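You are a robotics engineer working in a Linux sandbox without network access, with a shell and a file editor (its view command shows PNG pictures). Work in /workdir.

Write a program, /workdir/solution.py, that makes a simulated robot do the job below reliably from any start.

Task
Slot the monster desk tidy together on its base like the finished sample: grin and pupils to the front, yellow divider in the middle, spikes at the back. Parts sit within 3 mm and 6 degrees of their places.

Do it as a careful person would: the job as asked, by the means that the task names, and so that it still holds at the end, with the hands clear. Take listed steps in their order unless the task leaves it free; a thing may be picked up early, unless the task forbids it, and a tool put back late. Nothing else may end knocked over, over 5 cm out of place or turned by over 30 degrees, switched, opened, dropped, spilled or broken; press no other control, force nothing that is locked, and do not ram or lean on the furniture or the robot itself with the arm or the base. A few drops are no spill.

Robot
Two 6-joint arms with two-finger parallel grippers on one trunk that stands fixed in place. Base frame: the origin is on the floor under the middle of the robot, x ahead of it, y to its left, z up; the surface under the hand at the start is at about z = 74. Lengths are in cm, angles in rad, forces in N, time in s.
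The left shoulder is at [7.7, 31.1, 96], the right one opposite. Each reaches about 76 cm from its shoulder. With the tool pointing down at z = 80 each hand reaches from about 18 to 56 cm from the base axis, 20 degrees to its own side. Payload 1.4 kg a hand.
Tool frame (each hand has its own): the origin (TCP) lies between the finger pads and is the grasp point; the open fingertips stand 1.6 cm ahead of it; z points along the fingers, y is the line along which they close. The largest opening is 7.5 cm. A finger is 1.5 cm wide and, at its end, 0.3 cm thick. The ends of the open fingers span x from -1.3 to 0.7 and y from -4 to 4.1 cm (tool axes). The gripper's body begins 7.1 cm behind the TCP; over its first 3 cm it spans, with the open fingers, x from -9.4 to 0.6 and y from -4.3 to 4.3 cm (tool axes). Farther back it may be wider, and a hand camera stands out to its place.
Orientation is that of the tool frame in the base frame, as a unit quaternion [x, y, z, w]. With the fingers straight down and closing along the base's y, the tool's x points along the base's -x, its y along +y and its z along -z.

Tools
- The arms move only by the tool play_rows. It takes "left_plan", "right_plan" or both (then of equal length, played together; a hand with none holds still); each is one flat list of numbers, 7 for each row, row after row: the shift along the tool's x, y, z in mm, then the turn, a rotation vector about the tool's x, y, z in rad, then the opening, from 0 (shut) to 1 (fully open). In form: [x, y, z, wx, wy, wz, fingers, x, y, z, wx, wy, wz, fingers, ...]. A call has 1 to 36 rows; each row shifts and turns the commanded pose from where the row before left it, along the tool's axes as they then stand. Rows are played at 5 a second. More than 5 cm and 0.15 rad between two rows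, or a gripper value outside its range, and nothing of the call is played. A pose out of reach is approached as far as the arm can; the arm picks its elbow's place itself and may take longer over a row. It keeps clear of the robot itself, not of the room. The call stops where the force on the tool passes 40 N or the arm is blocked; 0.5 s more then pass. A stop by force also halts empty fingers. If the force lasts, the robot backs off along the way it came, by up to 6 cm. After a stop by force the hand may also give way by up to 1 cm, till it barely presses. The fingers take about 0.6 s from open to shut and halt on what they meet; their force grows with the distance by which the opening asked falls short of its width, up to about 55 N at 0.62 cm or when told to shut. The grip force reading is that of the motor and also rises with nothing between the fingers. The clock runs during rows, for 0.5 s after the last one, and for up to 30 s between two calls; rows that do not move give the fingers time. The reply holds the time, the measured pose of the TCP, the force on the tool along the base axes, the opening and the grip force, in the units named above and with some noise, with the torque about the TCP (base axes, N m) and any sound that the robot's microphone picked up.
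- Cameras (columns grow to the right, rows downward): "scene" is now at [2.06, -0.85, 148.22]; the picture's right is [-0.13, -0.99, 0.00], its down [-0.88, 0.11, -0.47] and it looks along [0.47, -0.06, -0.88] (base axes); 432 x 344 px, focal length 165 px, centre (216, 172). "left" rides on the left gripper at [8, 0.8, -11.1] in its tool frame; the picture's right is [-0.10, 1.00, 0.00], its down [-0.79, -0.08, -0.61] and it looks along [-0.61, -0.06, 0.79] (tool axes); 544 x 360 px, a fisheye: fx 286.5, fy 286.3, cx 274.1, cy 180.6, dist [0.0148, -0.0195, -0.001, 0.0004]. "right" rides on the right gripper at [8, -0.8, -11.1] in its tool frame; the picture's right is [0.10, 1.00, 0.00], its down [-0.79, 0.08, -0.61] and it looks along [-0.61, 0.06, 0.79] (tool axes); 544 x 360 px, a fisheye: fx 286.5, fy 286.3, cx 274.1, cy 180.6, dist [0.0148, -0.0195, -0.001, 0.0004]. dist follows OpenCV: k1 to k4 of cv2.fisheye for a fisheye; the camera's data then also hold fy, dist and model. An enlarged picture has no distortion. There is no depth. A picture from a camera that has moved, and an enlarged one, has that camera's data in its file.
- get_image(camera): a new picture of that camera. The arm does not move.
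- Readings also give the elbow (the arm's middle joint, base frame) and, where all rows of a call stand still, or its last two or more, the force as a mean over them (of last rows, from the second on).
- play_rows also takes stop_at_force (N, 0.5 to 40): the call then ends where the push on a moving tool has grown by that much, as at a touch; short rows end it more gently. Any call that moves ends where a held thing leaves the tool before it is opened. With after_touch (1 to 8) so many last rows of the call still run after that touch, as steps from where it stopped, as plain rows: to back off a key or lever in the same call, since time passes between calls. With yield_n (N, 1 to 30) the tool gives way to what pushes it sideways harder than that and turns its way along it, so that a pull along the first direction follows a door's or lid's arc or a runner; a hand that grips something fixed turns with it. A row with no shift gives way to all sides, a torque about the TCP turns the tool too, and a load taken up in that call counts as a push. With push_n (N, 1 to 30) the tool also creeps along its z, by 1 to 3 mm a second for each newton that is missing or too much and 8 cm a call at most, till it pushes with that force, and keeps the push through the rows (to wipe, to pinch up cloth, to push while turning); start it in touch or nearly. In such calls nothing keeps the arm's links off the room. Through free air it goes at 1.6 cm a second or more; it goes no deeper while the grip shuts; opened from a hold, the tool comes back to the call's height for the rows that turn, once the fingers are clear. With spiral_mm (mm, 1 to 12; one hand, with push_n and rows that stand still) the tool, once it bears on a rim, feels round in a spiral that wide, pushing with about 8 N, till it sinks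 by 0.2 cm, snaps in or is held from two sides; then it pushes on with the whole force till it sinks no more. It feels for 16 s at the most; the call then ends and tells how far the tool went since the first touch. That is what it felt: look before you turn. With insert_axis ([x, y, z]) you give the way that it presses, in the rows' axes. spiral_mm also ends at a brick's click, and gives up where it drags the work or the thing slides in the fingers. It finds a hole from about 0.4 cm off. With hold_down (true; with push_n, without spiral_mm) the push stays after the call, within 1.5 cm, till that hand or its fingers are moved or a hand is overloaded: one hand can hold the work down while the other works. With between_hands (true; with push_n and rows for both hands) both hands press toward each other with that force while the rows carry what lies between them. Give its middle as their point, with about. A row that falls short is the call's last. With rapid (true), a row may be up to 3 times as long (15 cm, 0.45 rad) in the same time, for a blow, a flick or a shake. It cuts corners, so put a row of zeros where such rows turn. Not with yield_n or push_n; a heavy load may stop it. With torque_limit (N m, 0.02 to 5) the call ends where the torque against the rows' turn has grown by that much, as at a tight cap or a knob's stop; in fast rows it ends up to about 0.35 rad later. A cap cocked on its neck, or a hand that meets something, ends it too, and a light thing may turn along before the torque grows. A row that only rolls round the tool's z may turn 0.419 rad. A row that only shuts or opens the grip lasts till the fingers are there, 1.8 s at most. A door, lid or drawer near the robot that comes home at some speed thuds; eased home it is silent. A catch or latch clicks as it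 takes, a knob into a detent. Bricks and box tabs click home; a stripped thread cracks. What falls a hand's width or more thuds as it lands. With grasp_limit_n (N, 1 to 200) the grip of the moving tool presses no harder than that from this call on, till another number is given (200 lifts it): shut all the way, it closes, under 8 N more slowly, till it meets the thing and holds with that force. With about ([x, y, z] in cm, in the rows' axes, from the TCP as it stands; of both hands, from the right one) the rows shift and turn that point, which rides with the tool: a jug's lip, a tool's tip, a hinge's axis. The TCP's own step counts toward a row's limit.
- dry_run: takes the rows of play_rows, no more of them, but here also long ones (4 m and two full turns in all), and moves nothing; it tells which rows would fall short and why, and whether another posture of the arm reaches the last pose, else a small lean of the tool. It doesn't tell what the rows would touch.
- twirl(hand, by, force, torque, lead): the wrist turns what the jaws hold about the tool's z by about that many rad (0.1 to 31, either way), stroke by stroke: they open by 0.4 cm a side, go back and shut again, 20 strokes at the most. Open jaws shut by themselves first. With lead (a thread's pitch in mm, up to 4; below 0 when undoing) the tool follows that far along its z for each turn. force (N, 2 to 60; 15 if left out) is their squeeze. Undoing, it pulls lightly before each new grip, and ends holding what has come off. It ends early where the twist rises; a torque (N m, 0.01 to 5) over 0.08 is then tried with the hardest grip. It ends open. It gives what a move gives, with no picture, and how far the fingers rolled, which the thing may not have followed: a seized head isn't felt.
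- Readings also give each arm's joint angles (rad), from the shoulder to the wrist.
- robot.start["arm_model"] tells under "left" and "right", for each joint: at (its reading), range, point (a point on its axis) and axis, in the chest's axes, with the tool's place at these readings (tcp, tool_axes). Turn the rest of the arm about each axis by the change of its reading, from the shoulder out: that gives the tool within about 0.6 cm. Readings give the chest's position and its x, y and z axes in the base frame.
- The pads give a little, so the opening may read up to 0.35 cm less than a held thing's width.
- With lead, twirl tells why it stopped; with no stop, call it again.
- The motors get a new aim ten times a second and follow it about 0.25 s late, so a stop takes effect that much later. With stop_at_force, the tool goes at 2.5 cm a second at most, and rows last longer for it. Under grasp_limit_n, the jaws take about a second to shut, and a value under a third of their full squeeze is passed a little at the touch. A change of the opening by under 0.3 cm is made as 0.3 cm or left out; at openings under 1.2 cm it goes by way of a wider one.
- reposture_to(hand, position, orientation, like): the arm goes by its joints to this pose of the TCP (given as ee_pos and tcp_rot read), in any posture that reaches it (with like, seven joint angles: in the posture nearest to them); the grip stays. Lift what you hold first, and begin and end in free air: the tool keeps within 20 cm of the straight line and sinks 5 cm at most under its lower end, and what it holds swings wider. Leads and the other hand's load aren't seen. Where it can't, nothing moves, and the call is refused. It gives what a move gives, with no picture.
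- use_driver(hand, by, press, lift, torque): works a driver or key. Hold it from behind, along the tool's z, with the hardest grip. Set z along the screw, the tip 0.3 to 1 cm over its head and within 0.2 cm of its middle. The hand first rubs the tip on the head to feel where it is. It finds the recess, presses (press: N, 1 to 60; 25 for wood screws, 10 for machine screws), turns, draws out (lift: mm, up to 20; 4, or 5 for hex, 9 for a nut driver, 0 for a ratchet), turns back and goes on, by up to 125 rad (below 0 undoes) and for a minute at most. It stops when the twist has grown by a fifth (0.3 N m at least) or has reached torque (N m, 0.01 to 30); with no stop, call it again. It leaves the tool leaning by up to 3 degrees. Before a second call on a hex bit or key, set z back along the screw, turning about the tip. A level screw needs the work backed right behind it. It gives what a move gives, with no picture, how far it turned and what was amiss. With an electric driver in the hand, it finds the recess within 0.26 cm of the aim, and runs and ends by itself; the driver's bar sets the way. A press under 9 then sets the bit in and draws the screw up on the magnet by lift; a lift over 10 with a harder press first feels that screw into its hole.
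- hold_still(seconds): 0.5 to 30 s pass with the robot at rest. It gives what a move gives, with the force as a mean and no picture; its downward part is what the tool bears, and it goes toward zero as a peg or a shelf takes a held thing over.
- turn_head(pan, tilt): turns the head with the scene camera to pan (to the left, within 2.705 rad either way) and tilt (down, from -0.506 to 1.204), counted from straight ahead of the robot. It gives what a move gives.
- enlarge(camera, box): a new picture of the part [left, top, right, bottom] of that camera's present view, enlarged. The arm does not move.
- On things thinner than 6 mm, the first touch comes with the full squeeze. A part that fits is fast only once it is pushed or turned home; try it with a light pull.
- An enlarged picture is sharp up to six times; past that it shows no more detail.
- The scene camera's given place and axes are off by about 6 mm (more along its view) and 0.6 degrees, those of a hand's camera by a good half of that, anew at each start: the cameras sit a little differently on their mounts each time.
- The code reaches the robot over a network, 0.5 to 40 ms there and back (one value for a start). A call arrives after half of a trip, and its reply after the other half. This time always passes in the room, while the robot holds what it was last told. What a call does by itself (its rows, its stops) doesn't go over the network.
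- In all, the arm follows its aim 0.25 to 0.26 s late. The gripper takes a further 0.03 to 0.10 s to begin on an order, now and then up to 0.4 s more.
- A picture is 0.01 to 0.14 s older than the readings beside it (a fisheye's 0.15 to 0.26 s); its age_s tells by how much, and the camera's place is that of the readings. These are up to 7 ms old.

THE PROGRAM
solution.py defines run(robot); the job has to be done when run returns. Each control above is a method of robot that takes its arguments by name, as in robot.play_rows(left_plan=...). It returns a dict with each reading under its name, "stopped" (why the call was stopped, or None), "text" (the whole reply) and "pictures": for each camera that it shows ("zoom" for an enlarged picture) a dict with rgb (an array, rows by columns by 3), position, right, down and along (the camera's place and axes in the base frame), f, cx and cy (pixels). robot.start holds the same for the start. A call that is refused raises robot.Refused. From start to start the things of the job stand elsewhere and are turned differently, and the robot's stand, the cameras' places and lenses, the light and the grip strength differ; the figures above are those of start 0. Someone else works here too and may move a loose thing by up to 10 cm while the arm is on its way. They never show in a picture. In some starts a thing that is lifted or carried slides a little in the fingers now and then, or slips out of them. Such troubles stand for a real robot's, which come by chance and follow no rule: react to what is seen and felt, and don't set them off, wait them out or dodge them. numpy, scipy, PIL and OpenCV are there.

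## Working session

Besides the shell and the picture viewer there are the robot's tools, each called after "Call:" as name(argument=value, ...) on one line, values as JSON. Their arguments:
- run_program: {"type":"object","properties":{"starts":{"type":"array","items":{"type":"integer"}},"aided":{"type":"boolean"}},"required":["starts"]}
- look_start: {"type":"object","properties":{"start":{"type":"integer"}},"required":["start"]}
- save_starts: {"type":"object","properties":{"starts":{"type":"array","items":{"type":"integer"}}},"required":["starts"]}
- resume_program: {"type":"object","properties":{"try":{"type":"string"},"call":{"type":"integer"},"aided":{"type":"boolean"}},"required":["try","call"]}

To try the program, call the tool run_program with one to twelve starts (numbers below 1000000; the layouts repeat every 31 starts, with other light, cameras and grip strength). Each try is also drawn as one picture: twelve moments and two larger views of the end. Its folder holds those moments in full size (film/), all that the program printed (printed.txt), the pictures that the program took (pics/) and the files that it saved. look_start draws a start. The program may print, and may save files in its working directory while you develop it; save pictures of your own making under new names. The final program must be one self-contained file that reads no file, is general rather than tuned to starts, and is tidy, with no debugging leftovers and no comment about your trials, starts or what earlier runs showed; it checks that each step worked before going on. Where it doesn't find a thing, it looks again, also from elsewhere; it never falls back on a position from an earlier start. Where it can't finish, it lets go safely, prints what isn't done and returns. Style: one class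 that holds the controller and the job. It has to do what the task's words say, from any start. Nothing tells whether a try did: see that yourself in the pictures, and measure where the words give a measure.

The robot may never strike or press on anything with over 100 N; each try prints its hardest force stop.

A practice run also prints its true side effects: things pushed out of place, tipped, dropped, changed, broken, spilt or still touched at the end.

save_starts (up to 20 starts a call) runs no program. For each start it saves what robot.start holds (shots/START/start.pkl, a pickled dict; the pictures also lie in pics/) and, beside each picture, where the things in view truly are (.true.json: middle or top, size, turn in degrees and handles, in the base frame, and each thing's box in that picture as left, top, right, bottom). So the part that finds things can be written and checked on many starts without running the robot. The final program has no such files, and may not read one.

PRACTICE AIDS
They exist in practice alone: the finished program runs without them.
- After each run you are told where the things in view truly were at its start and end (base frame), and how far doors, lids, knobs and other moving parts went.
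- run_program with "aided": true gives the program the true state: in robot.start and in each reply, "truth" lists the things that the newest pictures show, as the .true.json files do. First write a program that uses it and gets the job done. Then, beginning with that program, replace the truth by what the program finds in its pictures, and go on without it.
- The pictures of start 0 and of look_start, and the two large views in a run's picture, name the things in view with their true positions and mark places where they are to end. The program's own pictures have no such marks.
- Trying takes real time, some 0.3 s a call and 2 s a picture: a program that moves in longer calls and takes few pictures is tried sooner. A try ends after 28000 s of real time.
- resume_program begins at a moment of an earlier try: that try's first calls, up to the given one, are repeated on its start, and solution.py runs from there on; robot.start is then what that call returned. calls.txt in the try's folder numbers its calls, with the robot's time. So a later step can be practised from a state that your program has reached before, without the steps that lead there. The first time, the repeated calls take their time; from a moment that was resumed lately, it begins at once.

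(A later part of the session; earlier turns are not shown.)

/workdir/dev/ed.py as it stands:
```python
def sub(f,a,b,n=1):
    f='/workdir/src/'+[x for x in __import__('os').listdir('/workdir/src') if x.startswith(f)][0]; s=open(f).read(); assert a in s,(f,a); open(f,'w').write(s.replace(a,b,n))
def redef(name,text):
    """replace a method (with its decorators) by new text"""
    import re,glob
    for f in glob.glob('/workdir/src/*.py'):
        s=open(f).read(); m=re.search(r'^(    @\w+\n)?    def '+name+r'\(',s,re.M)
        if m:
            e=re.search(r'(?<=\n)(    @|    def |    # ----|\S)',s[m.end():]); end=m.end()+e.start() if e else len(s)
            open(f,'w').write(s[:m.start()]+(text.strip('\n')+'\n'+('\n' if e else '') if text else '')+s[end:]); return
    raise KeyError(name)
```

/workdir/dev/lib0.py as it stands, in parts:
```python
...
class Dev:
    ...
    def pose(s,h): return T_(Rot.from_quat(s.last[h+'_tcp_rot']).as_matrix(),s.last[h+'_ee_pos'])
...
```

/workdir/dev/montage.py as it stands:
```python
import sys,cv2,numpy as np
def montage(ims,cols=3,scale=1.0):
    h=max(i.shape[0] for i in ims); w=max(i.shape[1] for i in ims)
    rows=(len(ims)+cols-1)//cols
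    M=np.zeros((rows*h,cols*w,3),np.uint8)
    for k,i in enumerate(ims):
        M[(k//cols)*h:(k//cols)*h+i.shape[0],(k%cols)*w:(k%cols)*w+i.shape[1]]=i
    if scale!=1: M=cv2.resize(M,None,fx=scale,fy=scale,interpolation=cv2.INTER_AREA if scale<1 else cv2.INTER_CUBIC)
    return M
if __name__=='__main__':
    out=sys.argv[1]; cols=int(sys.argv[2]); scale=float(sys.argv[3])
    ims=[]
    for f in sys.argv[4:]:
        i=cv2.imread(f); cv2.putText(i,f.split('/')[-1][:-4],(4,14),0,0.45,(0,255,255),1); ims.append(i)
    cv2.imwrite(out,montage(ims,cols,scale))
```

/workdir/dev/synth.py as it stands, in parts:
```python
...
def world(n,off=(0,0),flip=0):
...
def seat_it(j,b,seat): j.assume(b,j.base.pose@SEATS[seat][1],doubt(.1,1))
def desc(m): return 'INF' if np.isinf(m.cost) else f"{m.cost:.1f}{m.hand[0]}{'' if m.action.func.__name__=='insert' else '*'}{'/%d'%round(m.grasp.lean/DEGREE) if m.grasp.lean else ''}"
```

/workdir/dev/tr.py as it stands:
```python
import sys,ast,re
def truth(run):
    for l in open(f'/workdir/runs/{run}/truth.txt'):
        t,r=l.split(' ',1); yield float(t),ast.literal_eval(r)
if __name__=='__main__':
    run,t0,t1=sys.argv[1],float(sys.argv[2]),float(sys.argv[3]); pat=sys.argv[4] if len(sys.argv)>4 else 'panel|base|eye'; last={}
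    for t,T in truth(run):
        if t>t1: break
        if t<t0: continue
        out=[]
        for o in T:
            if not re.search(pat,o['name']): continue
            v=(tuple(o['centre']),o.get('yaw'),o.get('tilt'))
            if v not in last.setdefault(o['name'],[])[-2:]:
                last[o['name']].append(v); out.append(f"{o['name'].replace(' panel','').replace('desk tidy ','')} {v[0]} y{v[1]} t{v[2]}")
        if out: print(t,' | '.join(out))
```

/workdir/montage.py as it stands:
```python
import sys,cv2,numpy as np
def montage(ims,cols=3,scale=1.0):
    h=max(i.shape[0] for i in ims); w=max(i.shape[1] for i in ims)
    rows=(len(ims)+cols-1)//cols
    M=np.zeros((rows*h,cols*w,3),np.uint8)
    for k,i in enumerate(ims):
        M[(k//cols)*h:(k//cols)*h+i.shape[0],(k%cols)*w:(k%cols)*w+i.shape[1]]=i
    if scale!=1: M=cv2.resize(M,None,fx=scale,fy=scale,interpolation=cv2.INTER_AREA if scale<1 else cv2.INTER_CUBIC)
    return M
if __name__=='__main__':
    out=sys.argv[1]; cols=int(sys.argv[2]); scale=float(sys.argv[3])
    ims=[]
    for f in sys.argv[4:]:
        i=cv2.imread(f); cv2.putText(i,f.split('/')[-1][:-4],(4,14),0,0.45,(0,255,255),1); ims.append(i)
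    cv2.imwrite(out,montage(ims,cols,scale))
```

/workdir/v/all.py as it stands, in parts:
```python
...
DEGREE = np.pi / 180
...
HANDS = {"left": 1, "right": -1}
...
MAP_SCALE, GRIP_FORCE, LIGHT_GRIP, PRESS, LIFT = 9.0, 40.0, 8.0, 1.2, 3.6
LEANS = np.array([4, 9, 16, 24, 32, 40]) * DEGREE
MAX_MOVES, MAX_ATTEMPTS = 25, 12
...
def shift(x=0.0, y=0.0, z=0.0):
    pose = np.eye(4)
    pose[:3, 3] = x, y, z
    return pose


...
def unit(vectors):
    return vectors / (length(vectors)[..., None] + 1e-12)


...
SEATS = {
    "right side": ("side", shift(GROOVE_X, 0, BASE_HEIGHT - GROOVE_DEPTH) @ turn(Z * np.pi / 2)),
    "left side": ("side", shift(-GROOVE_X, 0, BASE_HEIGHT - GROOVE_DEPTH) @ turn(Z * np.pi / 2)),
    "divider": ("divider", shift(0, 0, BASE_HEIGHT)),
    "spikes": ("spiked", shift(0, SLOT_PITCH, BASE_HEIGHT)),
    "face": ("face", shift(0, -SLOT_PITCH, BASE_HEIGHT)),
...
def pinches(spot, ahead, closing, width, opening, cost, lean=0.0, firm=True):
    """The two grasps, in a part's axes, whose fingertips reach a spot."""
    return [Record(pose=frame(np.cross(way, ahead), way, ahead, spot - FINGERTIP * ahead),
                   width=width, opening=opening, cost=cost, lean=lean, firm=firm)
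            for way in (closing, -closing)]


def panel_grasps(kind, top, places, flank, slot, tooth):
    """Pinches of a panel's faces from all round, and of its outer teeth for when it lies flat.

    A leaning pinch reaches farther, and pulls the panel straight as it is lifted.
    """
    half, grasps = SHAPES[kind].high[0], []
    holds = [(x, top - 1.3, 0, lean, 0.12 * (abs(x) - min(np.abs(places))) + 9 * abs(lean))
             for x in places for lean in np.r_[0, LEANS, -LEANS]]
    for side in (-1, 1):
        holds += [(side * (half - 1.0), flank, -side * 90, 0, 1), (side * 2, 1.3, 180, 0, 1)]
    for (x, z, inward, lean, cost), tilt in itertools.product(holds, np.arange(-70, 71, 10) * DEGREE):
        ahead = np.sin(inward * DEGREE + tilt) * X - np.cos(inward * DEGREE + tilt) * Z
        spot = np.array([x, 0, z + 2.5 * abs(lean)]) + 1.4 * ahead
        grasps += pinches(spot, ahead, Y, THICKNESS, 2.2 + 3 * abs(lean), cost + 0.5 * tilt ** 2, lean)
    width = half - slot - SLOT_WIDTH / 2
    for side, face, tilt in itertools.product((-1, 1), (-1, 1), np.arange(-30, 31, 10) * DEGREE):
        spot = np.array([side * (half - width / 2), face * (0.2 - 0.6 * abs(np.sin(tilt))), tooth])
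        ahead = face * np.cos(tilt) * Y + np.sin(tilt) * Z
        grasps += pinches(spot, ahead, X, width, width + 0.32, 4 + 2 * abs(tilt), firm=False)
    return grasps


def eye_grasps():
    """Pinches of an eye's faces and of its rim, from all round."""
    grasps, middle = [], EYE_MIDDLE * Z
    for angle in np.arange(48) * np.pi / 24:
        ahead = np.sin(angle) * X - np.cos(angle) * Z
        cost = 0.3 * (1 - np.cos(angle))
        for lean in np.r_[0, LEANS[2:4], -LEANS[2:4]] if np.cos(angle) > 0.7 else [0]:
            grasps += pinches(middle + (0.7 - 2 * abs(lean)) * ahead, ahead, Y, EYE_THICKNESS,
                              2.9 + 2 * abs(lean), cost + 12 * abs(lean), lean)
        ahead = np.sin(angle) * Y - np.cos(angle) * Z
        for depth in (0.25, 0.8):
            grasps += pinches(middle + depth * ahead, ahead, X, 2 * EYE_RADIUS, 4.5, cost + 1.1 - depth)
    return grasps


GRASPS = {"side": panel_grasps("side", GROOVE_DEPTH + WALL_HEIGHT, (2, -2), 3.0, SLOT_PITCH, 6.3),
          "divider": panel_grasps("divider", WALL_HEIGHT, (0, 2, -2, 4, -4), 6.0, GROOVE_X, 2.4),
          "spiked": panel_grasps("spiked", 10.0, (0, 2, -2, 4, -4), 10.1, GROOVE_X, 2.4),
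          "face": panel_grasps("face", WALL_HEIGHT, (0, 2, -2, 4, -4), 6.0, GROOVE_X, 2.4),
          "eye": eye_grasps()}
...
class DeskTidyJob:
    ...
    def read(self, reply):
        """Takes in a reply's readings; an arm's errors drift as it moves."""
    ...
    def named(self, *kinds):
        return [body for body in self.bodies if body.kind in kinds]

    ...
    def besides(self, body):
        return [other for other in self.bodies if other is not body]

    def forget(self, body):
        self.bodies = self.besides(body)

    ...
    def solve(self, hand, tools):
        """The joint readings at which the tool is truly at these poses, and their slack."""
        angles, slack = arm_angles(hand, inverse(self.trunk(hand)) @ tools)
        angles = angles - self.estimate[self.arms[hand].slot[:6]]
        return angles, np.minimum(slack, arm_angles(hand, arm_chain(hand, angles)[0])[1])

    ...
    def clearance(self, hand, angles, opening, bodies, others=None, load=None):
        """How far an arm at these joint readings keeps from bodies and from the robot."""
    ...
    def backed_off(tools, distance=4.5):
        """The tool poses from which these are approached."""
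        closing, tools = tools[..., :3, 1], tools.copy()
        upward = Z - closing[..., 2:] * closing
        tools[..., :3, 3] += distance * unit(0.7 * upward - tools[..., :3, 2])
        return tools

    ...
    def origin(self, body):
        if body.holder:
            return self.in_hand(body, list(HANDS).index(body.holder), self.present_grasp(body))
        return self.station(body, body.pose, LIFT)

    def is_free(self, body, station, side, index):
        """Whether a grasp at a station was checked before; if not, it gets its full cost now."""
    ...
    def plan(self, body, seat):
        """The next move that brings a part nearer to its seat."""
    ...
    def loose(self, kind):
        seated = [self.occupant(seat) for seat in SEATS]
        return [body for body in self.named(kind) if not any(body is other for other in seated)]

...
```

```bash
cd /workdir; awk '$1>=399 && $1<=486' runs/030_start10/log.txt | grep -E "off|LOWERED|TROUB|STOP" | cut -c1-140; python3 dev/tr.py 030_start10 425 486 'spiked|base|side' | cut -c1-200 | head -40
```

```text
 419.9 #280   off [ 1.  -1.4 99.5  0.2  0.2  0.1] F [0.8, 0.7, -0.1] w 0.56
 421.5 #283   off [-4.   1.2 86.3  0.4  3.   0.1] F [-1.0, 0.2, 0.3] w 0.56
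 423.1 #286   off [ 0.2 -0.8 84.4 -0.3 -0.1 -0.1] F [0.7, 0.1, -0.3] w 0.56
 424.7 #289   off [ 0.1 -0.4 82.4 -0.3 -0.1 -0.1] F [-1.0, 0.3, 0.1] w 0.56
 426.6 #292   off [-0.2  0.  80.1  0.1 -0.1 -0.2] F [0.5, -0.2, -0.2] w 0.56
 428.3 #294   off [-0.1 -0.3 76.9 -0.  -0.   0. ] F [-1.6, 0.9, -0.5] w 0.56
 430.1 #296   off [-1.  -0.6 61.4 -0.  -0.  -0.1] F [0.9, -0.3, -0.1] w 0.56
 431.8 #299   off [-0.7 -0.1 51.6 -0.1  0.   0.1] F [-0.1, -0.1, -0.6] w 0.56
 433.5 #302   off [-1.  -0.3 46.8 -0.  -0.  -0.1] F [-0.9, 0.1, -0.2] w 0.56
 435.2 #305   off [-0.6 -0.4 43.5  0.1 -0.1 -0. ] F [0.4, -1.1, 0.6] w 0.56
 436.9 #307   off [ 0.5 -0.5 39.1  0.1 -0.1 -0.3] F [0.7, -0.1, 0.4] w 0.56
 438.3 #309   off [ 0.6 -0.5 35.1  0.  -0.1 -0.1] F [-0.5, -1.2, -0.5] w 0.56
 440.1 #311   off [ 0.6 -0.5 15.4  0.  -0.1 -0.1] F [0.2, 0.0, -0.1] w 0.56
 441.9 #313   off [ 0.2 -0.8  3.7 -0.2  0.   0.1] F [-1.1, 0.2, 1.7] w 0.56
 443.4 #315   off [ 0.5 -1.7  4.  -0.6 -0.2  0. ] F [0.0, -1.0, 2.4] w 0.56
 444.9 #317   off [ 0.7 -1.4  4.6 -0.4 -0.6 -0.1] F [-1.5, -0.7, 3.3] w 0.56
 446.4 #319   off [ 0.7 -1.2  4.5 -0.1 -0.6 -0. ] F [-1.1, -1.2, 3.7] w 0.56
 447.9 #321   off [ 0.5 -1.3  4.5 -0.2 -0.6  0. ] F [-1.1, -0.8, 4.6] w 0.56
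 447.9 #321 LOWERED 4.5mm
 453.8 #328   off [-0.  -0.3  5.8 -0.2  1.1 -0.2] F [4.0, -1.9, -0.9] w 0.56
 455.6 #330   off [ 0.2 -0.2  4.7 -0.1 -0.1 -0.1] F [0.8, -0.3, 1.0] w 0.56
 457.1 #332   off [ 0.4 -0.3  4.8 -0.1 -0.4 -0.1] F [-1.1, -0.7, 2.2] w 0.56
 458.7 #334   off [ 0.3 -0.4  4.7 -0.  -0.2  0.1] F [-0.1, -0.3, 2.4] w 0.56
 460.2 #336   off [ 0.2 -0.5  4.7  0.  -0.2  0.1] F [-1.1, -1.8, 3.8] w 0.56
 460.2 #336 LOWERED 4.7mm
 465.9 #343   off [-0.  -0.3  5.9 -0.1  1.  -0.1] F [1.6, -0.3, 0.3] w 0.56
 467.6 #345   off [ 0.4 -0.5  4.9 -0.1 -0.4 -0.3] F [-2.7, 1.0, 1.0] w 0.56
 469.1 #347   off [ 0.5 -0.9  4.8 -0.2 -0.3 -0. ] F [-0.9, -0.1, 1.2] w 0.56
 470.9 #349   off [ 0.7 -0.9  4.9  0.  -0.6  0.2] F [-0.4, 0.0, 3.6] w 0.56
 472.5 #351   off [ 0.6 -0.3  4.5 -0.1 -0.6  1.3] F [0.0, -1.7, 3.7] w 0.56
 472.5 #351 LOWERED 4.5mm
 478.0 #358   off [-0.1 -1.5  8.1  0.1  0.7 -0.5] F [0.2, -0.6, 0.8] w 0.56
 479.8 #360   off [ 0.1 -1.2  3.9 -0.4  0.  -0.2] F [-0.1, -0.9, 0.3] w 0.56
 481.2 #362   off [ 0.1 -1.2  4.  -0.3 -0.1 -0.1] F [-0.8, -0.6, 2.6] w 0.56
 482.7 #364   off [-1.5  4.2  3.6 -0.2 -0.2  0.2] F [-0.7, -0.3, 3.3] w 0.56
 482.7 #364 LOWERED 3.6mm
 485.1 #369 TROUBLE what should bear the spiked is out of place
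426.6 side (50.9, -7.9, 79.9) y-180.0 t0 | side (50.8, 2.1, 79.9) y-180.0 t0 | spiked (54.9, -2.9, 89.9) y90.0 t0 | base (50.9, -2.9, 75.6) y-90.0 t0
428.3 side (50.8, 2.1, 80.0) y-180.0 t0 | spiked (54.9, -2.9, 89.5) y91.0 t0
428.3 side (50.9, -7.9, 79.9) y-180.0 t0
430.1 side (50.8, 2.1, 79.9) y-180.0 t0 | spiked (54.9, -3.0, 88.0) y91.0 t0
431.8 spiked (54.8, -3.0, 87.0) y91.0 t0
433.5 spiked (54.9, -3.0, 86.6) y91.0 t0
433.5 spiked (54.9, -3.0, 86.5) y91.0 t0
435.2 side (50.9, 2.1, 79.9) y-180.0 t0 | spiked (55.0, -2.9, 86.2) y90.0 t0
435.2 side (50.9, -7.9, 79.9) y-180.0 t0
435.2 spiked (54.9, -2.9, 86.2) y90.0 t0
436.9 spiked (54.9, -2.8, 85.8) y90.0 t0
438.3 spiked (54.9, -2.8, 85.4) y90.0 t0
440.1 side (50.8, 2.1, 79.9) y-180.0 t0 | spiked (54.8, -2.8, 83.5) y91.0 t0
441.9 spiked (54.8, -2.9, 82.3) y91.0 t0
443.4 side (50.9, -7.8, 79.9) y-180.0 t0 | spiked (54.9, -2.8, 82.3) y91.0 t0
444.9 side (50.9, -7.8, 80.0) y-180.0 t0 | side (50.8, 2.2, 79.9) y-180.0 t0 | spiked (54.9, -2.8, 82.4) y91.0 t1
446.4 side (50.8, 2.2, 80.0) y-180.0 t0
446.4 side (50.9, -7.8, 80.0) y-180.0 t0
447.9 side (50.8, 2.2, 79.9) y-180.0 t0 | base (50.9, -2.8, 75.6) y-90.0 t0
450.4 side (50.6, -8.0, 80.0) y-180.0 t1 | side (50.5, 2.0, 80.0) y-179.0 t1 | spiked (54.6, -2.9, 82.5) y91.0 t2 | base (50.6, -3.1, 75.6) y-89.0 t0
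453.8 side (50.6, -8.0, 80.0) y-179.0 t1 | side (50.5, 2.0, 80.0) y-179.0 t0 | spiked (54.5, -2.9, 82.3) y90.0 t0
455.6 side (50.6, -8.0, 79.9) y-179.0 t1 | spiked (54.5, -3.0, 82.3) y91.0 t0
457.1 side (50.6, -8.0, 79.9) y-179.0 t0 | side (50.5, 2.0, 80.0) y-179.0 t0 | spiked (54.6, -3.0, 82.4) y91.0 t1
458.7 side (50.6, -8.0, 80.0) y-179.0 t1 | side (50.5, 2.0, 79.9) y-179.0 t1 | spiked (54.6, -3.0, 82.3) y91.0 t1
460.2 side (50.7, -8.0, 80.0) y-179.0 t1
462.8 side (50.4, -8.3, 80.0) y-179.0 t1 | side (50.3, 1.7, 80.0) y-179.0 t2 | spiked (54.3, -3.1, 82.5) y91.0 t2 | base (50.4, -3.3, 75.6) y-89.0 t0
465.9 side (50.3, 1.7, 80.0) y-179.0 t1 | spiked (54.3, -3.1, 82.5) y91.0 t1
465.9 side (50.4, -8.3, 80.0) y-179.0 t1
467.6 side (50.4, -8.3, 79.9) y-179.0 t0 | side (50.2, 1.7, 80.0) y-179.0 t0 | spiked (54.3, -3.3, 82.4) y91.0 t1
469.1 side (50.2, 1.7, 79.9) y-179.0 t0
469.1 side (50.4, -8.3, 79.9) y-179.0 t0
470.9 side (50.5, -8.3, 80.0) y-179.0 t0 | side (50.2, 1.7, 79.9) y-179.0 t0 | spiked (54.4, -3.3, 82.4) y92.0 t1
474.9 side (50.2, -8.6, 79.9) y-179.0 t0 | side (50.0, 1.5, 80.3) y-179.0 t1 | spiked (54.1, -3.4, 82.9) y91.0 t2 | base (50.2, -3.6, 75.6) y-89.0 t0
474.9 side (50.2, -8.6, 79.9) y-179.0 t1
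478.0 side (50.2, -8.5, 80.0) y-179.0 t1 | side (50.0, 1.5, 80.0) y-179.0 t1 | spiked (54.1, -3.4, 82.8) y91.0 t1
479.8 side (50.2, -8.5, 79.9) y-179.0 t1 | spiked (54.1, -3.4, 82.3) y91.0 t0 | base (50.1, -3.5, 75.6) y-89.0 t0
481.2 side (50.2, -8.5, 79.9) y-179.0 t0 | side (50.0, 1.5, 80.0) y-179.0 t0 | spiked (54.1, -3.4, 82.3) y92.0 t0
482.7 side (50.2, -8.5, 80.0) y-179.0 t1 | side (50.0, 1.5, 79.9) y-179.0 t1
485.1 side (49.8, -8.8, 80.2) y-178.0 t0 | side (49.5, 1.2, 80.6) y-178.0 t0 | spiked (53.6, -3.6, 83.3) y92.0 t1 | base (49.8, -3.7, 75.6) y-88.0 t0
```

```bash
cd /workdir; for f in runs/02[0-9]_*/log.txt runs/030*/log.txt; do awk -v f=$f '/ plan (divider|spiked|face|side) None/{p=$0} /TAKEN|TROUBLE|Trouble:/{ if (p!="" && p !~ /lean 0 / && p ~ /lean/) {match(p,/plan [a-z]+/); k=substr(p,RSTART+5,RLENGTH-5); match(p,/lean -?[0-9]+/); print substr(f,6,11),k,substr(p,RSTART,RLENGTH),$3,$4,$5,$6,$7,$8,$9,$10}; p=""}' $f; done
```

```text
029_start10 divider lean 9 TAKEN left 0.52 32.3 rise 1.93  
029_start10 spiked lean 9 TAKEN left 0.54 32.3 rise 2.42  
029_start15 divider lean 24 TAKEN left 0.52 34.4 rise 2.14  
029_start15 spiked lean 16 TROUBLE the spiked sticks    
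029_start15 spiked lean 16 TROUBLE the spiked sticks    
029_start15 spiked lean 9 TROUBLE the left hand cannot get at the
029_start15 spiked lean 9 TROUBLE the spiked sticks    
029_start15 spiked lean 9 TROUBLE the spiked sticks    
029_start15 spiked lean 9 TROUBLE the spiked sticks    
029_start15 spiked lean 9 TROUBLE the spiked sticks    
029_start15 spiked lean 9 TROUBLE the spiked sticks    
029_start15 spiked lean 9 TROUBLE the spiked sticks    
029_start15 spiked lean 16 TROUBLE the spiked sticks    
029_start15 spiked lean 9 TROUBLE the spiked sticks    
029_start15 spiked lean 9 TROUBLE the spiked sticks    
029_start16 divider lean 4 TAKEN left 0.51 52.4 rise 2.17  
029_start16 spiked lean 4 TAKEN left 0.53 52.1 rise 2.28  
030_start10 divider lean 24 TROUBLE the right hand was stopped on its
030_start10 spiked lean 9 TAKEN left 0.56 32.9 rise 3.89  
030_start10 side lean -24 TROUBLE the side is not where it was
030_start15 divider lean -40 TROUBLE the right hand missed the divider 
030_start15 divider lean -32 TROUBLE the divider slipped out of the right
030_start15 divider lean 40 TROUBLE the right hand was stopped on its
030_start15 divider lean 40 TROUBLE the divider slipped out of the right
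030_start15 divider lean 40 TROUBLE the divider slipped out of the left
030_start15 divider lean 40 TROUBLE the divider slipped out of the right
030_start15 divider lean 40 TROUBLE the right hand was stopped on its
030_start15 divider lean 40 TROUBLE the divider slipped out of the right
030_start15 divider lean -32 TROUBLE the divider slipped out of the right
030_start15 divider lean 32 TROUBLE the divider slipped out of the left
030_start15 divider lean -24 TROUBLE the divider slipped out of the left
030_start22 divider lean 32 TROUBLE the divider slipped out of the left
030_start22 divider lean -24 TROUBLE the left hand cannot reach its goal
030_start22 divider lean -32 TROUBLE the divider slipped out of the left
030_start28 divider lean -16 TROUBLE the divider slipped out of the left
```

```bash
cd /workdir; awk '$1>=368 && $1<=444' runs/030_start10/log.txt | grep -E "look|TAKEN" | cut -c1-190
```

```text
 368.1 #254 TAKEN left 0.56 32.9 rise 3.89
 368.1 #255     look 98 left cam 0.0mm 0.00d spi*:145/0.81 d[ 0.5  0.  -0.2 -0.  -0.5  0.1] 
 378.0 #258     look 99 left cam 2.5mm 0.47d sam:195/0.81 sid:152/0.99 sid:153/1.00 spi*:152/0.88 div:123/0.87 fac:133/0.95 bas:289/0.85 eye:75/0.99 d[ 2.1 -2.3  2.5  0.   0.5  0.4] 
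 386.6 #262     look 100 right cam 1.5mm 0.78d sid:49/1.00 spi*:228/0.89 div:33/0.70 bas:27/0.96 d[-0.3  0.  -1.3 -0.1 -0.7 -0.1] 
 388.4 #264     look 101 right cam 0.1mm 0.04d sid:47/1.00 spi*:227/0.93 div:31/0.61 bas:14/0.93 d[ 0.   0.  -0.1 -0.  -0.  -0. ] 
 399.1 #271 TAKEN right 0.56 35.5 rise -0.07
 408.6 #274     look 102 right cam 0.3mm 0.10d spi*:191/0.98 div:18/0.89 bas:30/1.00 d[ 0.5  0.7 -0.9  0.2 -0.6 -0.1] 
 417.9 #277     look 103 left cam 1.9mm 0.07d sid:66/0.79 sid:41/0.88 spi*:289/0.99 div:56/0.45 d[ 2.6 -0.8  2.1 -0.3  1.   0.2] 
 417.9 #278     look 104 right cam 1.9mm 0.28d sid:73/1.00 sid:143/0.90 spi*:189/0.96 div:96/0.88 bas:127/0.87 d[ 0.   1.6  0.8  0.2 -0.   0.2] 
 419.9 #280     look 105 left cam 0.3mm 0.08d sid:64/0.81 sid:48/0.50 spi*:303/0.99 div:57/0.51 d[ 0.1 -0.2 -0.  -0.   0.1 -0. ] 
 421.5 #282     look 106 left cam 0.3mm 0.05d sid:50/0.78 sid:46/0.43 spi*:312/0.98 div:69/0.94 d[-4.2 -0.3 -2.7 -0.   2.7 -0.1] 
 421.5 #283     look 107 right cam 1.4mm 0.12d sid:73/1.00 sid:139/0.91 spi*:183/0.92 div:78/0.72 bas:133/0.84 d[ 0.1  0.6  0.2 -0.  -0.   0.1] 
 423.1 #285     look 108 left cam 0.1mm 0.03d sid:54/0.74 sid:46/0.37 spi*:312/0.99 div:67/0.93 d[-0.4 -0.3 -0.6 -0.   0.1 -0. ] 
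 423.1 #286     look 109 right cam 0.6mm 0.07d sid:74/1.00 sid:155/0.88 spi*:183/0.93 div:78/0.74 bas:125/0.89 d[-0.1  0.3  0.1  0.  -0.   0. ] 
 424.7 #288     look 110 left cam 0.1mm 0.04d sid:52/0.81 sid:45/0.38 spi*:313/0.97 div:68/0.88 d[ 0.3 -0.1 -0.  -0.  -0.  -0. ] 
 424.7 #289     look 111 right cam 0.3mm 0.05d sid:74/0.99 sid:156/0.93 spi*:183/0.93 div:78/0.76 bas:125/0.90 d[-0.1  0.1  0.  -0.  -0.   0. ] 
 426.6 #291     look 112 left cam 0.2mm 0.02d sid:50/0.74 sid:45/0.33 spi*:315/0.97 div:66/0.88 d[-0.6 -0.2  0.1 -0.   0.1 -0. ] 
 426.6 #292     look 113 right cam 0.5mm 0.09d sid:73/1.00 sid:157/0.90 spi*:183/0.89 div:77/0.79 bas:128/0.88 d[ 0.   0.1 -0.1  0.1 -0.  -0. ] 
 428.3 #294     look 114 left cam 0.1mm 0.02d sid:47/0.68 sid:44/0.32 spi*:313/0.94 div:66/0.91 d[ 0.3 -0.3  0.9 -0.  -0.  -0. ] 
 430.1 #296     look 115 left cam 0.1mm 0.01d sid:35/0.29 sid:39/0.21 spi*:284/0.95 div:70/0.94 d[-0.2 -0.1 -0.5 -0.  -0.  -0. ] 
 431.8 #298     look 116 left cam 0.3mm 0.09d sid:28/0.61 sid:33/0.09 spi*:283/0.98 div:74/0.92 d[-0.2 -0.7 -0.6 -0.2 -0.  -0. ] 
 431.8 #299     look 117 right cam 0.6mm 0.15d sid:74/1.00 sid:173/0.87 spi*:179/0.87 div:81/0.85 bas:147/0.81 d[-0.3  0.5  0.5  0.2  0.  -0. ] 
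 433.5 #301     look 118 left cam 0.1mm 0.01d sid:21/0.10 sid:28/0.00 spi*:276/0.77 div:75/0.95 d[ 0.1  0.2 -0.   0.  -0.   0. ] 
 433.5 #302     look 119 right cam 0.5mm 0.09d sid:74/1.00 sid:175/0.89 spi*:182/0.81 div:82/0.84 bas:154/0.79 d[-0.1  0.4 -0.   0.1 -0.   0. ] 
 435.2 #304     look 120 left cam 0.3mm 0.04d sid:19/0.74 sid:30/0.03 spi*:223/0.85 div:78/0.90 d[-1.3 -0.4 -0.3 -0.  -0.  -0.1] 
 435.2 #305     look 121 right cam 0.6mm 0.04d sid:76/0.99 sid:177/0.90 spi*:181/0.76 div:82/0.84 bas:157/0.90 d[ 0.2  0.  -0.1  0.  -0.  -0. ] 
 436.9 #307     look 122 left cam 0.1mm 0.01d sid:17/0.82 sid:31/0.00 spi*:211/0.85 div:81/0.86 d[-0.3 -0.2 -0.1 -0.   0.1 -0. ] 
 438.3 #309     look 123 left cam 0.1mm 0.01d sid:17/0.76 sid:32/0.00 spi*:202/0.87 div:85/0.86 d[ 0.2 -0.1 -0.1 -0.   0.  -0. ] 
 440.1 #311     look 124 left cam 0.1mm 0.02d sid:17/0.76 sid:37/0.05 spi*:169/0.89 div:98/0.84 d[ 0.8  0.   0.1 -0.  -0.1  0. ] 
 441.9 #313     look 125 left cam 0.1mm 0.03d sid:17/0.76 sid:42/0.05 spi*:145/0.94 div:102/0.91 d[-0.4 -0.2  0.2 -0.   0.1 -0. ] 
 443.4 #315     look 126 left cam 0.1mm 0.02d sid:17/0.76 sid:42/0.05 spi*:147/0.93 div:102/0.85 d[-0.2 -0.1  0.5 -0.   0.  -0. ] 
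```

```bash
cd /workdir; python3 montage.py v/m.png 2 0.8 runs/030_start10/o103.jpg runs/030_start10/o104.jpg runs/030_start10/o121.jpg runs/030_start10/o126.jpg; python3 -c "
from PIL import Image; print(Image.open('v/m.png').size)"
```

```text
(870, 870)
```

View /workdir/v/m.png

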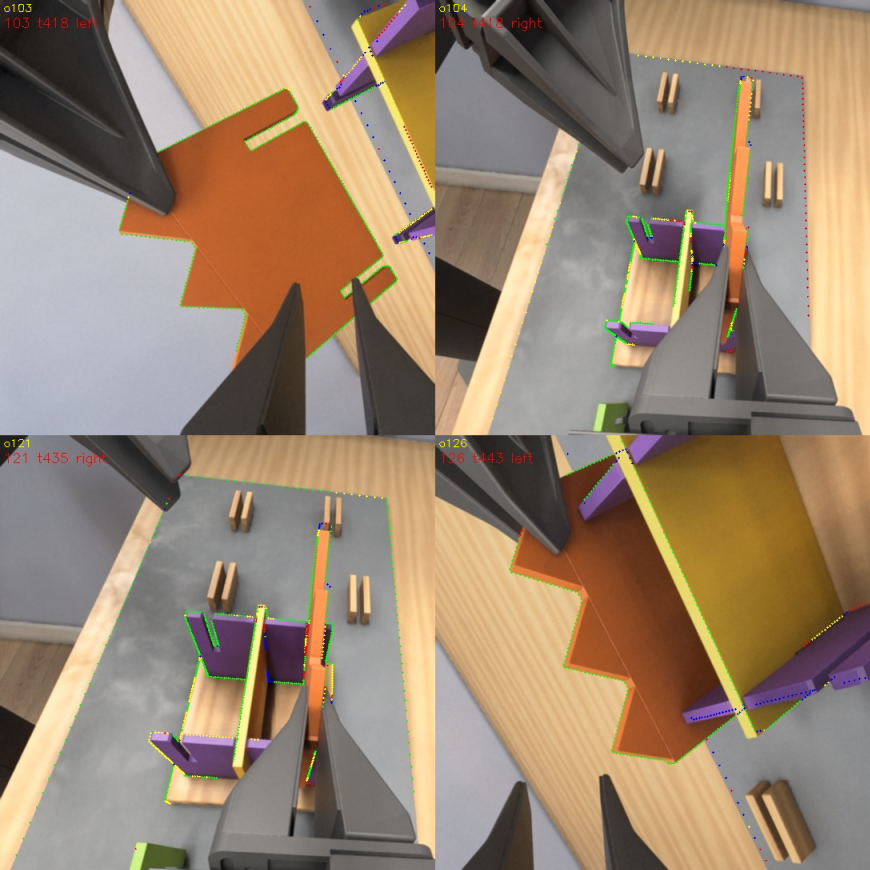

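```bash
cd /workdir; python3 - <<'E'
exec(open('dev/ed.py').read())
sub('10','''    for side, face, tilt in itertools.product((-1, 1), (-1, 1), np.arange(-30, 31, 10) * DEGREE):
        spot = np.array([side * (half - width / 2), face * (0.2 - 0.6 * abs(np.sin(tilt))), tooth])
        ahead = face * np.cos(tilt) * Y + np.sin(tilt) * Z
        grasps += pinches(spot, ahead, X, width, width + 0.32, 4 + 2 * abs(tilt), firm=False)
''','''    for side, face, tilt in itertools.product((-1, 1), (-1, 1), np.arange(-60, 61, 10) * DEGREE):
        ahead = face * np.cos(tilt) * Y + np.sin(tilt) * Z
        for depth, cost in ((0.35, 2 + abs(tilt)), (0.2 - 0.6 * abs(np.sin(tilt)), 4 + 4 * abs(tilt))):
            spot = np.array([side * (half - width / 2), 0, tooth]) + depth / np.cos(tilt) * ahead
            grasps += pinches(spot, ahead, X, width, width + 0.32, cost, firm=False) * (depth > -0.2)
''')
sub('10','GROOVE_X, 2.4)','GROOVE_X, 2.1)',3)
sub('10','SLOT_PITCH, 6.3)','SLOT_PITCH, 6.6)')
sub('10','LEANS = np.array([4, 9, 16, 24, 32, 40]) * DEGREE','LEANS, EYE_LEANS = np.array([4, 7, 10, 16]) * DEGREE, np.array([16, 24]) * DEGREE')
sub('10','np.r_[0, LEANS[2:4], -LEANS[2:4]]','np.r_[0, EYE_LEANS, -EYE_LEANS]')
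sub('10','+ 9 * abs(lean))','+ 5 * abs(lean) + 120 * lean ** 2)')
E
cat > dev/t36.py <<'E'
exec(open('/workdir/dev/synth.py').read())
from multiprocessing import Pool
def one(a):
    n,off=a
    j,B=world(n,off); out=[]
    for e in j.named('eye'): j.forget(e)
    t=time.process_time()
    for seat,(kind,_) in list(SEATS.items())[:5]:
        L=j.loose(kind)
        ms=[j.plan(b,seat) for b in L]; k=int(np.argmin([m.cost for m in ms])); m=ms[k]
        out.append(desc(m)+('' if np.isinf(m.cost) or m.grasp.firm else 'T'+str(m.grasp.pose[:3,2].round(1))+str(m.grasp.pose[0,3].round(0)))); seat_it(j,L[k],seat)
    return f"{n} B{B[:2]} {' '.join(out)} cpu {time.process_time()-t:.0f}"
off=tuple(map(float,sys.argv[1:3]))
for r in Pool(os.cpu_count()).imap(one,[(n,off) for n in (0,5,3,4,10,15,22,16,17)]): print(r)
E
python3 dev/t36.py 0 0;  python3 dev/t36.py 1.2 0
```

```text
Traceback (most recent call last):
  File "/workdir/dev/t36.py", line 1, in <module>
    exec(open('/workdir/dev/synth.py').read())
    ~~~~^^^^^^^^^^^^^^^^^^^^^^^^^^^^^^^^^^^^^^
  File "<string>", line 1, in <module>
  File "<string>", line 3, in <module>
  File "/workdir/v/all.py", line 460, in <module>
    "divider": panel_grasps("divider", WALL_HEIGHT, (0, 2, -2, 4, -4), 6.0, GROOVE_X, 2.4),
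            ^^^^^^^^^^^^^^^^^^^^^^^^^^^^^^^^^^^^^^^^^^^^^^^^^^^^^^^^^^^^^^^^^^^^^^^^^^^^^^^
  File "/workdir/v/all.py", line 441, in panel_grasps
    return grasps
    
TypeError: can't multiply sequence by non-int of type 'numpy.bool'
Traceback (most recent call last):
  File "/workdir/dev/t36.py", line 1, in <module>
    exec(open('/workdir/dev/synth.py').read())
    ~~~~^^^^^^^^^^^^^^^^^^^^^^^^^^^^^^^^^^^^^^
  File "<string>", line 1, in <module>
  File "<string>", line 3, in <module>
  File "/workdir/v/all.py", line 460, in <module>
    "divider": panel_grasps("divider", WALL_HEIGHT, (0, 2, -2, 4, -4), 6.0, GROOVE_X, 2.4),
            ^^^^^^^^^^^^^^^^^^^^^^^^^^^^^^^^^^^^^^^^^^^^^^^^^^^^^^^^^^^^^^^^^^^^^^^^^^^^^^^
  File "/workdir/v/all.py", line 441, in panel_grasps
    return grasps
    
TypeError: can't multiply sequence by non-int of type 'numpy.bool'
```

```bash
cd /workdir; python3 - <<'E'
exec(open('dev/ed.py').read())
sub('10','''            grasps += pinches(spot, ahead, X, width, width + 0.32, cost, firm=False) * (depth > -0.2)
''','''            if depth > -0.2:
                grasps += pinches(spot, ahead, X, width, width + 0.32, cost, firm=False)
''')
E
python3 dev/t36.py 0 0;  python3 dev/t36.py 1.2 0
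```

```text
0 B[45.5 -3. ] 0.1l 0.0l 0.4l 1.7l/4 0.0r cpu 1
5 B[45.5 -8. ] 0.1r 0.1l 0.4l 0.8l 0.0r cpu 0
3 B[50.5  2. ] 0.1l 0.0l 6.8l/10 3.9l/7 0.2r cpu 2
4 B[50.5 12. ] 0.0l 0.0l 5.7l/10 1.1l 0.3l cpu 2
10 B[50.5 -3. ] 0.2r 0.1l 4.5l/7 6.1l*/4 0.1r cpu 3
15 B[55.5 -8. ] 0.3r 0.2l 18.4l*T[-0.   0.8 -0.6]6.0 14.5l*T[-0.   0.8 -0.6]-6.0 0.2r cpu 8
22 B[55.5 -3. ] 0.4r 0.1l 15.8l*T[-0.   0.8 -0.6]6.0 11.6l*T[-0.   0.8 -0.6]-6.0 0.4r cpu 6
16 B[50.5 -8. ] 0.1r 0.1l 4.2l/7 5.4l*/4 0.1r cpu 3
17 B[50.5  7. ] 0.1l 0.0l 5.9l/10 2.0l/4 0.2r cpu 2
0 B[46.7 -3. ] 0.1l 0.0l 0.6l 2.2l/4 0.1r cpu 0
5 B[46.7 -8. ] 0.1r 0.1l 0.5l 2.2l/4 0.0r cpu 1
3 B[51.7  2. ] 0.1l 0.1l 14.6l*T[-0.   0.8 -0.6]6.0 7.1l*/7 0.2r cpu 7
4 B[51.7 12. ] 0.1l 0.0l 11.4l/16 2.5l/4 0.3l cpu 3
10 B[51.7 -3. ] 0.2r 0.1l 7.0l/10 7.4l*/7 0.1r cpu 5
15 B[56.7 -8. ] 0.4r 0.2l 19.0l*T[-0.   0.8 -0.6]6.0 15.2l*T[-0.   0.8 -0.6]-6.0 0.4r cpu 7
22 B[56.7 -3. ] 0.9r 0.1l 19.2l*T[-0.   0.8 -0.6]6.0 15.0l*T[-0.   0.8 -0.6]-6.0 0.4r cpu 8
16 B[51.7 -8. ] 0.1r 0.1l 6.6l/10 7.1l*/7 0.1r cpu 3
17 B[51.7  7. ] 0.1l 0.0l 13.9l/16 3.8l/7 0.4r cpu 3
```

```bash
cd /workdir; cat > dev/t37.py <<'E'
exec(open('/workdir/dev/synth.py').read())
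n=int(sys.argv[1]); kind=sys.argv[2]
j,B=world(n,(0,0))
for e in j.named('eye'): j.forget(e)
for seat,(k,_) in list(SEATS.items())[:5]:
    if k==kind: break
    seat_it(j,j.loose(k)[0],seat)
b=j.named(kind)[0]; st=j.origin(b)
for i,g in enumerate(GRASPS[kind]):
    if g.firm or g.pose[1,2]<0 or g.pose[2,2]>0 or g.cost>3.5: continue
    for side,h in enumerate(HANDS):
        T=st.tools[i]; q,sl=j.solve(h,np.array([T,shift(z=LIFT)@T,j.backed_off(T)]))
        if sl.min()<-0.2: continue
        c0=st.costs[side,i]
        if np.isfinite(c0): j.is_free(b,st,side,i)
        tools=np.array([j.backed_off(T,back) for back in (0,1.5,3,4.5)]); qq=j.solve(h,tools)[0]
        print(h,'ahead',T[:3,2],'x',T[:3,0],'at',T[:3,3],'slack',sl,'q',q[0],f"{c0:.1f} {st.costs[side,i]:.1f}",j.clearance(h,qq,g.opening,j.besides(b),[]).min().round(2),j.clearance(h,qq,g.opening,[b],[]).min().round(2))
E
python3 dev/t37.py 22 divider
```

```text
left ahead [ 0.5   0.   -0.87] x [-0.87 -0.   -0.5 ] at [65.05 20.47 77.78] slack [0.1  0.06 0.18] q [0.17 1.23 0.75 0.65 1.66 0.15] 0.9 inf -0.23 -0.3
left ahead [ 0.64  0.   -0.77] x [-0.77 -0.   -0.64] at [64.82 20.47 77.81] slack [0.52 0.48 0.65] q [0.18 1.03 1.2  0.22 1.69 0.14] 0.2 inf -0.29 -0.27
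left ahead [ 0.77  0.   -0.64] x [-0.64 -0.   -0.77] at [64.62 20.47 77.73] slack [0.9  0.88 1.09] q [ 0.19  0.95  1.48 -0.15  1.72  0.13] 0.5 inf -0.27 -0.3
left ahead [ 0.87  0.   -0.5 ] x [-0.5  -0.   -0.87] at [64.46 20.47 77.6 ] slack [1.03 1.12 1.05] q [ 0.2   0.94  1.67 -0.51  1.75  0.1 ] inf inf -1.65 -0.16
left ahead [ 0.94  0.   -0.34] x [-0.34 -0.   -0.94] at [64.35 20.47 77.42] slack [0.68 0.77 0.68] q [ 0.21  0.99  1.79 -0.85  1.77  0.07] inf inf -3.39 0.1
left ahead [ 0.98  0.   -0.17] x [-0.17 -0.   -0.98] at [64.27 20.47 77.22] slack [0.36 0.44 0.32] q [ 0.22  1.08  1.84 -1.18  1.79  0.04] inf inf -5.94 0.1
left ahead [1. 0. 0.] x [ 0.  0. -1.] at [64.25 20.47 77.  ] slack [ 0.07  0.13 -0.02] q [ 0.23  1.22  1.82 -1.47  1.8  -0.  ] inf inf -8.3 0.13
left ahead [ 0.64  0.   -0.77] x [-0.77 -0.   -0.64] at [64.82  8.53 77.81] slack [0.16 0.13 0.28] q [0.39 1.22 0.83 0.43 1.82 0.31] 0.5 inf 1.3 -0.27
left ahead [ 0.77  0.   -0.64] x [-0.64 -0.   -0.77] at [64.62  8.53 77.73] slack [0.52 0.5  0.7 ] q [0.42 1.09 1.2  0.03 1.88 0.28] 0.5 inf 0.27 -0.3
left ahead [ 0.87  0.   -0.5 ] x [-0.5  -0.   -0.87] at [64.46  8.53 77.6 ] slack [0.82 0.82 1.06] q [ 0.43  1.05  1.42 -0.33  1.94  0.23] inf inf -1.65 -0.16
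right ahead [ 0.87  0.   -0.5 ] x [-0.5  -0.   -0.87] at [64.46  8.53 77.6 ] slack [-0.13 -0.13  0.06] q [0.69 1.61 0.24 0.37 2.16 0.39] inf inf -1.62 -0.27
left ahead [ 0.94  0.   -0.34] x [-0.34 -0.   -0.94] at [64.35  8.53 77.42] slack [0.85 0.93 0.84] q [ 0.45  1.07  1.56 -0.68  1.99  0.16] inf inf -3.39 0.1
right ahead [ 0.94  0.   -0.34] x [-0.34 -0.   -0.94] at [64.35  8.53 77.42] slack [0.07 0.1  0.32] q [ 0.72  1.46  0.69 -0.13  2.24  0.29] inf inf -3.39 0.1
left ahead [ 0.98  0.   -0.17] x [-0.17 -0.   -0.98] at [64.27  8.53 77.22] slack [0.52 0.59 0.48] q [ 0.47  1.16  1.62 -1.01  2.03  0.09] inf inf -5.94 0.1
right ahead [ 0.98  0.   -0.17] x [-0.17 -0.   -0.98] at [64.27  8.53 77.22] slack [0.17 0.23 0.46] q [ 0.73  1.48  0.84 -0.52  2.29  0.16] inf inf -5.94 0.1
left ahead [1. 0. 0.] x [ 0.  0. -1.] at [64.25  8.53 77.  ] slack [0.23 0.28 0.14] q [ 0.48  1.28  1.6  -1.31  2.05 -0.  ] inf inf -8.3 0.13
right ahead [1. 0. 0.] x [ 0.  0. -1.] at [64.25  8.53 77.  ] slack [0.15 0.24 0.47] q [ 0.75  1.59  0.81 -0.83  2.32 -0.  ] inf inf -8.3 0.13
```

```bash
cd /workdir; python3 - <<'E'
exec(open('dev/ed.py').read())
redef('backed_off','''
    @staticmethod
    def backed_off(tools, distance=4.5):
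        """The tool poses from which these are approached: from above, then along the fingers."""
        closing, ahead, tools = tools[..., :3, 1], tools[..., :3, 2], tools.copy()
        upward, straight = Z - closing[..., 2:] * closing, min(distance, 2.0)
        tools[..., :3, 3] += (distance - straight) * unit(upward - ahead) - straight * ahead
        return tools
''')
E
python3 dev/t37.py 22 divider | head -12 | cut -c1-180;python3 dev/t36.py 0 0; python3 dev/t36.py 1.2 0
```

```text
left ahead [ 0.5   0.   -0.87] x [-0.87 -0.   -0.5 ] at [65.05 20.47 77.78] slack [0.1  0.06 0.21] q [0.17 1.23 0.75 0.65 1.66 0.15] 0.9 inf -0.27 -0.3
left ahead [ 0.64  0.   -0.77] x [-0.77 -0.   -0.64] at [64.82 20.47 77.81] slack [0.52 0.48 0.69] q [0.18 1.03 1.2  0.22 1.69 0.14] 0.2 inf -0.26 -0.29
left ahead [ 0.77  0.   -0.64] x [-0.64 -0.   -0.77] at [64.62 20.47 77.73] slack [0.9  0.88 1.13] q [ 0.19  0.95  1.48 -0.15  1.72  0.13] 0.5 inf -0.27 -0.3
left ahead [ 0.87  0.   -0.5 ] x [-0.5  -0.   -0.87] at [64.46 20.47 77.6 ] slack [1.03 1.12 1.02] q [ 0.2   0.94  1.67 -0.51  1.75  0.1 ] inf inf -1.65 -0.16
left ahead [ 0.94  0.   -0.34] x [-0.34 -0.   -0.94] at [64.35 20.47 77.42] slack [0.68 0.77 0.65] q [ 0.21  0.99  1.79 -0.85  1.77  0.07] inf inf -3.39 0.1
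left ahead [ 0.98  0.   -0.17] x [-0.17 -0.   -0.98] at [64.27 20.47 77.22] slack [0.36 0.44 0.29] q [ 0.22  1.08  1.84 -1.18  1.79  0.04] inf inf -5.94 0.1
left ahead [1. 0. 0.] x [ 0.  0. -1.] at [64.25 20.47 77.  ] slack [ 0.07  0.13 -0.04] q [ 0.23  1.22  1.82 -1.47  1.8  -0.  ] inf inf -8.3 0.13
left ahead [ 0.64  0.   -0.77] x [-0.77 -0.   -0.64] at [64.82  8.53 77.81] slack [0.16 0.13 0.31] q [0.39 1.22 0.83 0.43 1.82 0.31] 0.5 inf 1.3 -0.29
left ahead [ 0.77  0.   -0.64] x [-0.64 -0.   -0.77] at [64.62  8.53 77.73] slack [0.52 0.5  0.73] q [0.42 1.09 1.2  0.03 1.88 0.28] 0.5 inf 0.27 -0.3
left ahead [ 0.87  0.   -0.5 ] x [-0.5  -0.   -0.87] at [64.46  8.53 77.6 ] slack [0.82 0.82 1.09] q [ 0.43  1.05  1.42 -0.33  1.94  0.23] inf inf -1.65 -0.16
right ahead [ 0.87  0.   -0.5 ] x [-0.5  -0.   -0.87] at [64.46  8.53 77.6 ] slack [-0.13 -0.13  0.09] q [0.69 1.61 0.24 0.37 2.16 0.39] inf inf -1.62 -0.27
left ahead [ 0.94  0.   -0.34] x [-0.34 -0.   -0.94] at [64.35  8.53 77.42] slack [0.85 0.93 0.82] q [ 0.45  1.07  1.56 -0.68  1.99  0.16] inf inf -3.39 0.1
0 B[45.5 -3. ] 0.1l 0.0l 0.4l 1.7l/4 0.0r cpu 1
5 B[45.5 -8. ] 0.1r 0.1l 0.4l 0.9l 0.0r cpu 0
3 B[50.5  2. ] 0.1l 0.0l 6.7l/10 4.0l/7 0.2r cpu 3
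4 B[50.5 12. ] 0.0l 0.0l 5.7l/10 1.1l 0.3l cpu 2
10 B[50.5 -3. ] 0.2r 0.1l 4.4l/7 6.1l*/4 0.1r cpu 3
15 B[55.5 -8. ] 0.3r 0.2l 18.4l*T[-0.   0.8 -0.6]6.0 14.5l*T[-0.   0.8 -0.6]-6.0 0.2r cpu 8
22 B[55.5 -3. ] 0.4r 0.1l 15.9l*T[-0.   0.8 -0.6]6.0 11.7l*T[-0.   0.8 -0.6]-6.0 0.4r cpu 6
16 B[50.5 -8. ] 0.1r 0.1l 4.1l/7 5.4l*/4 0.1r cpu 3
17 B[50.5  7. ] 0.1l 0.0l 5.9l/10 2.0l/4 0.2r cpu 2
0 B[46.7 -3. ] 0.1l 0.0l 0.6l 2.2l/4 0.1r cpu 0
5 B[46.7 -8. ] 0.1r 0.1l 0.5l 2.2l/4 0.0r cpu 0
3 B[51.7  2. ] 0.1l 0.1l 14.6l*T[-0.   0.8 -0.6]6.0 7.1l*/7 0.2r cpu 7
4 B[51.7 12. ] 0.1l 0.0l 11.4l/16 2.5l/4 0.3l cpu 3
10 B[51.7 -3. ] 0.2r 0.1l 6.9l/10 7.4l*/7 0.1r cpu 4
15 B[56.7 -8. ] 0.4r 0.2l 19.0l*T[-0.   0.8 -0.6]6.0 15.2l*T[-0.   0.8 -0.6]-6.0 0.4r cpu 7
22 B[56.7 -3. ] 0.9r 0.1l 19.3l*T[-0.   0.8 -0.6]6.0 15.0l*T[-0.   0.8 -0.6]-6.0 0.4r cpu 8
16 B[51.7 -8. ] 0.1r 0.1l 6.7l/10 7.1l*/7 0.1r cpu 4
17 B[51.7  7. ] 0.1l 0.0l 13.9l/16 3.9l/7 0.4r cpu 3
```

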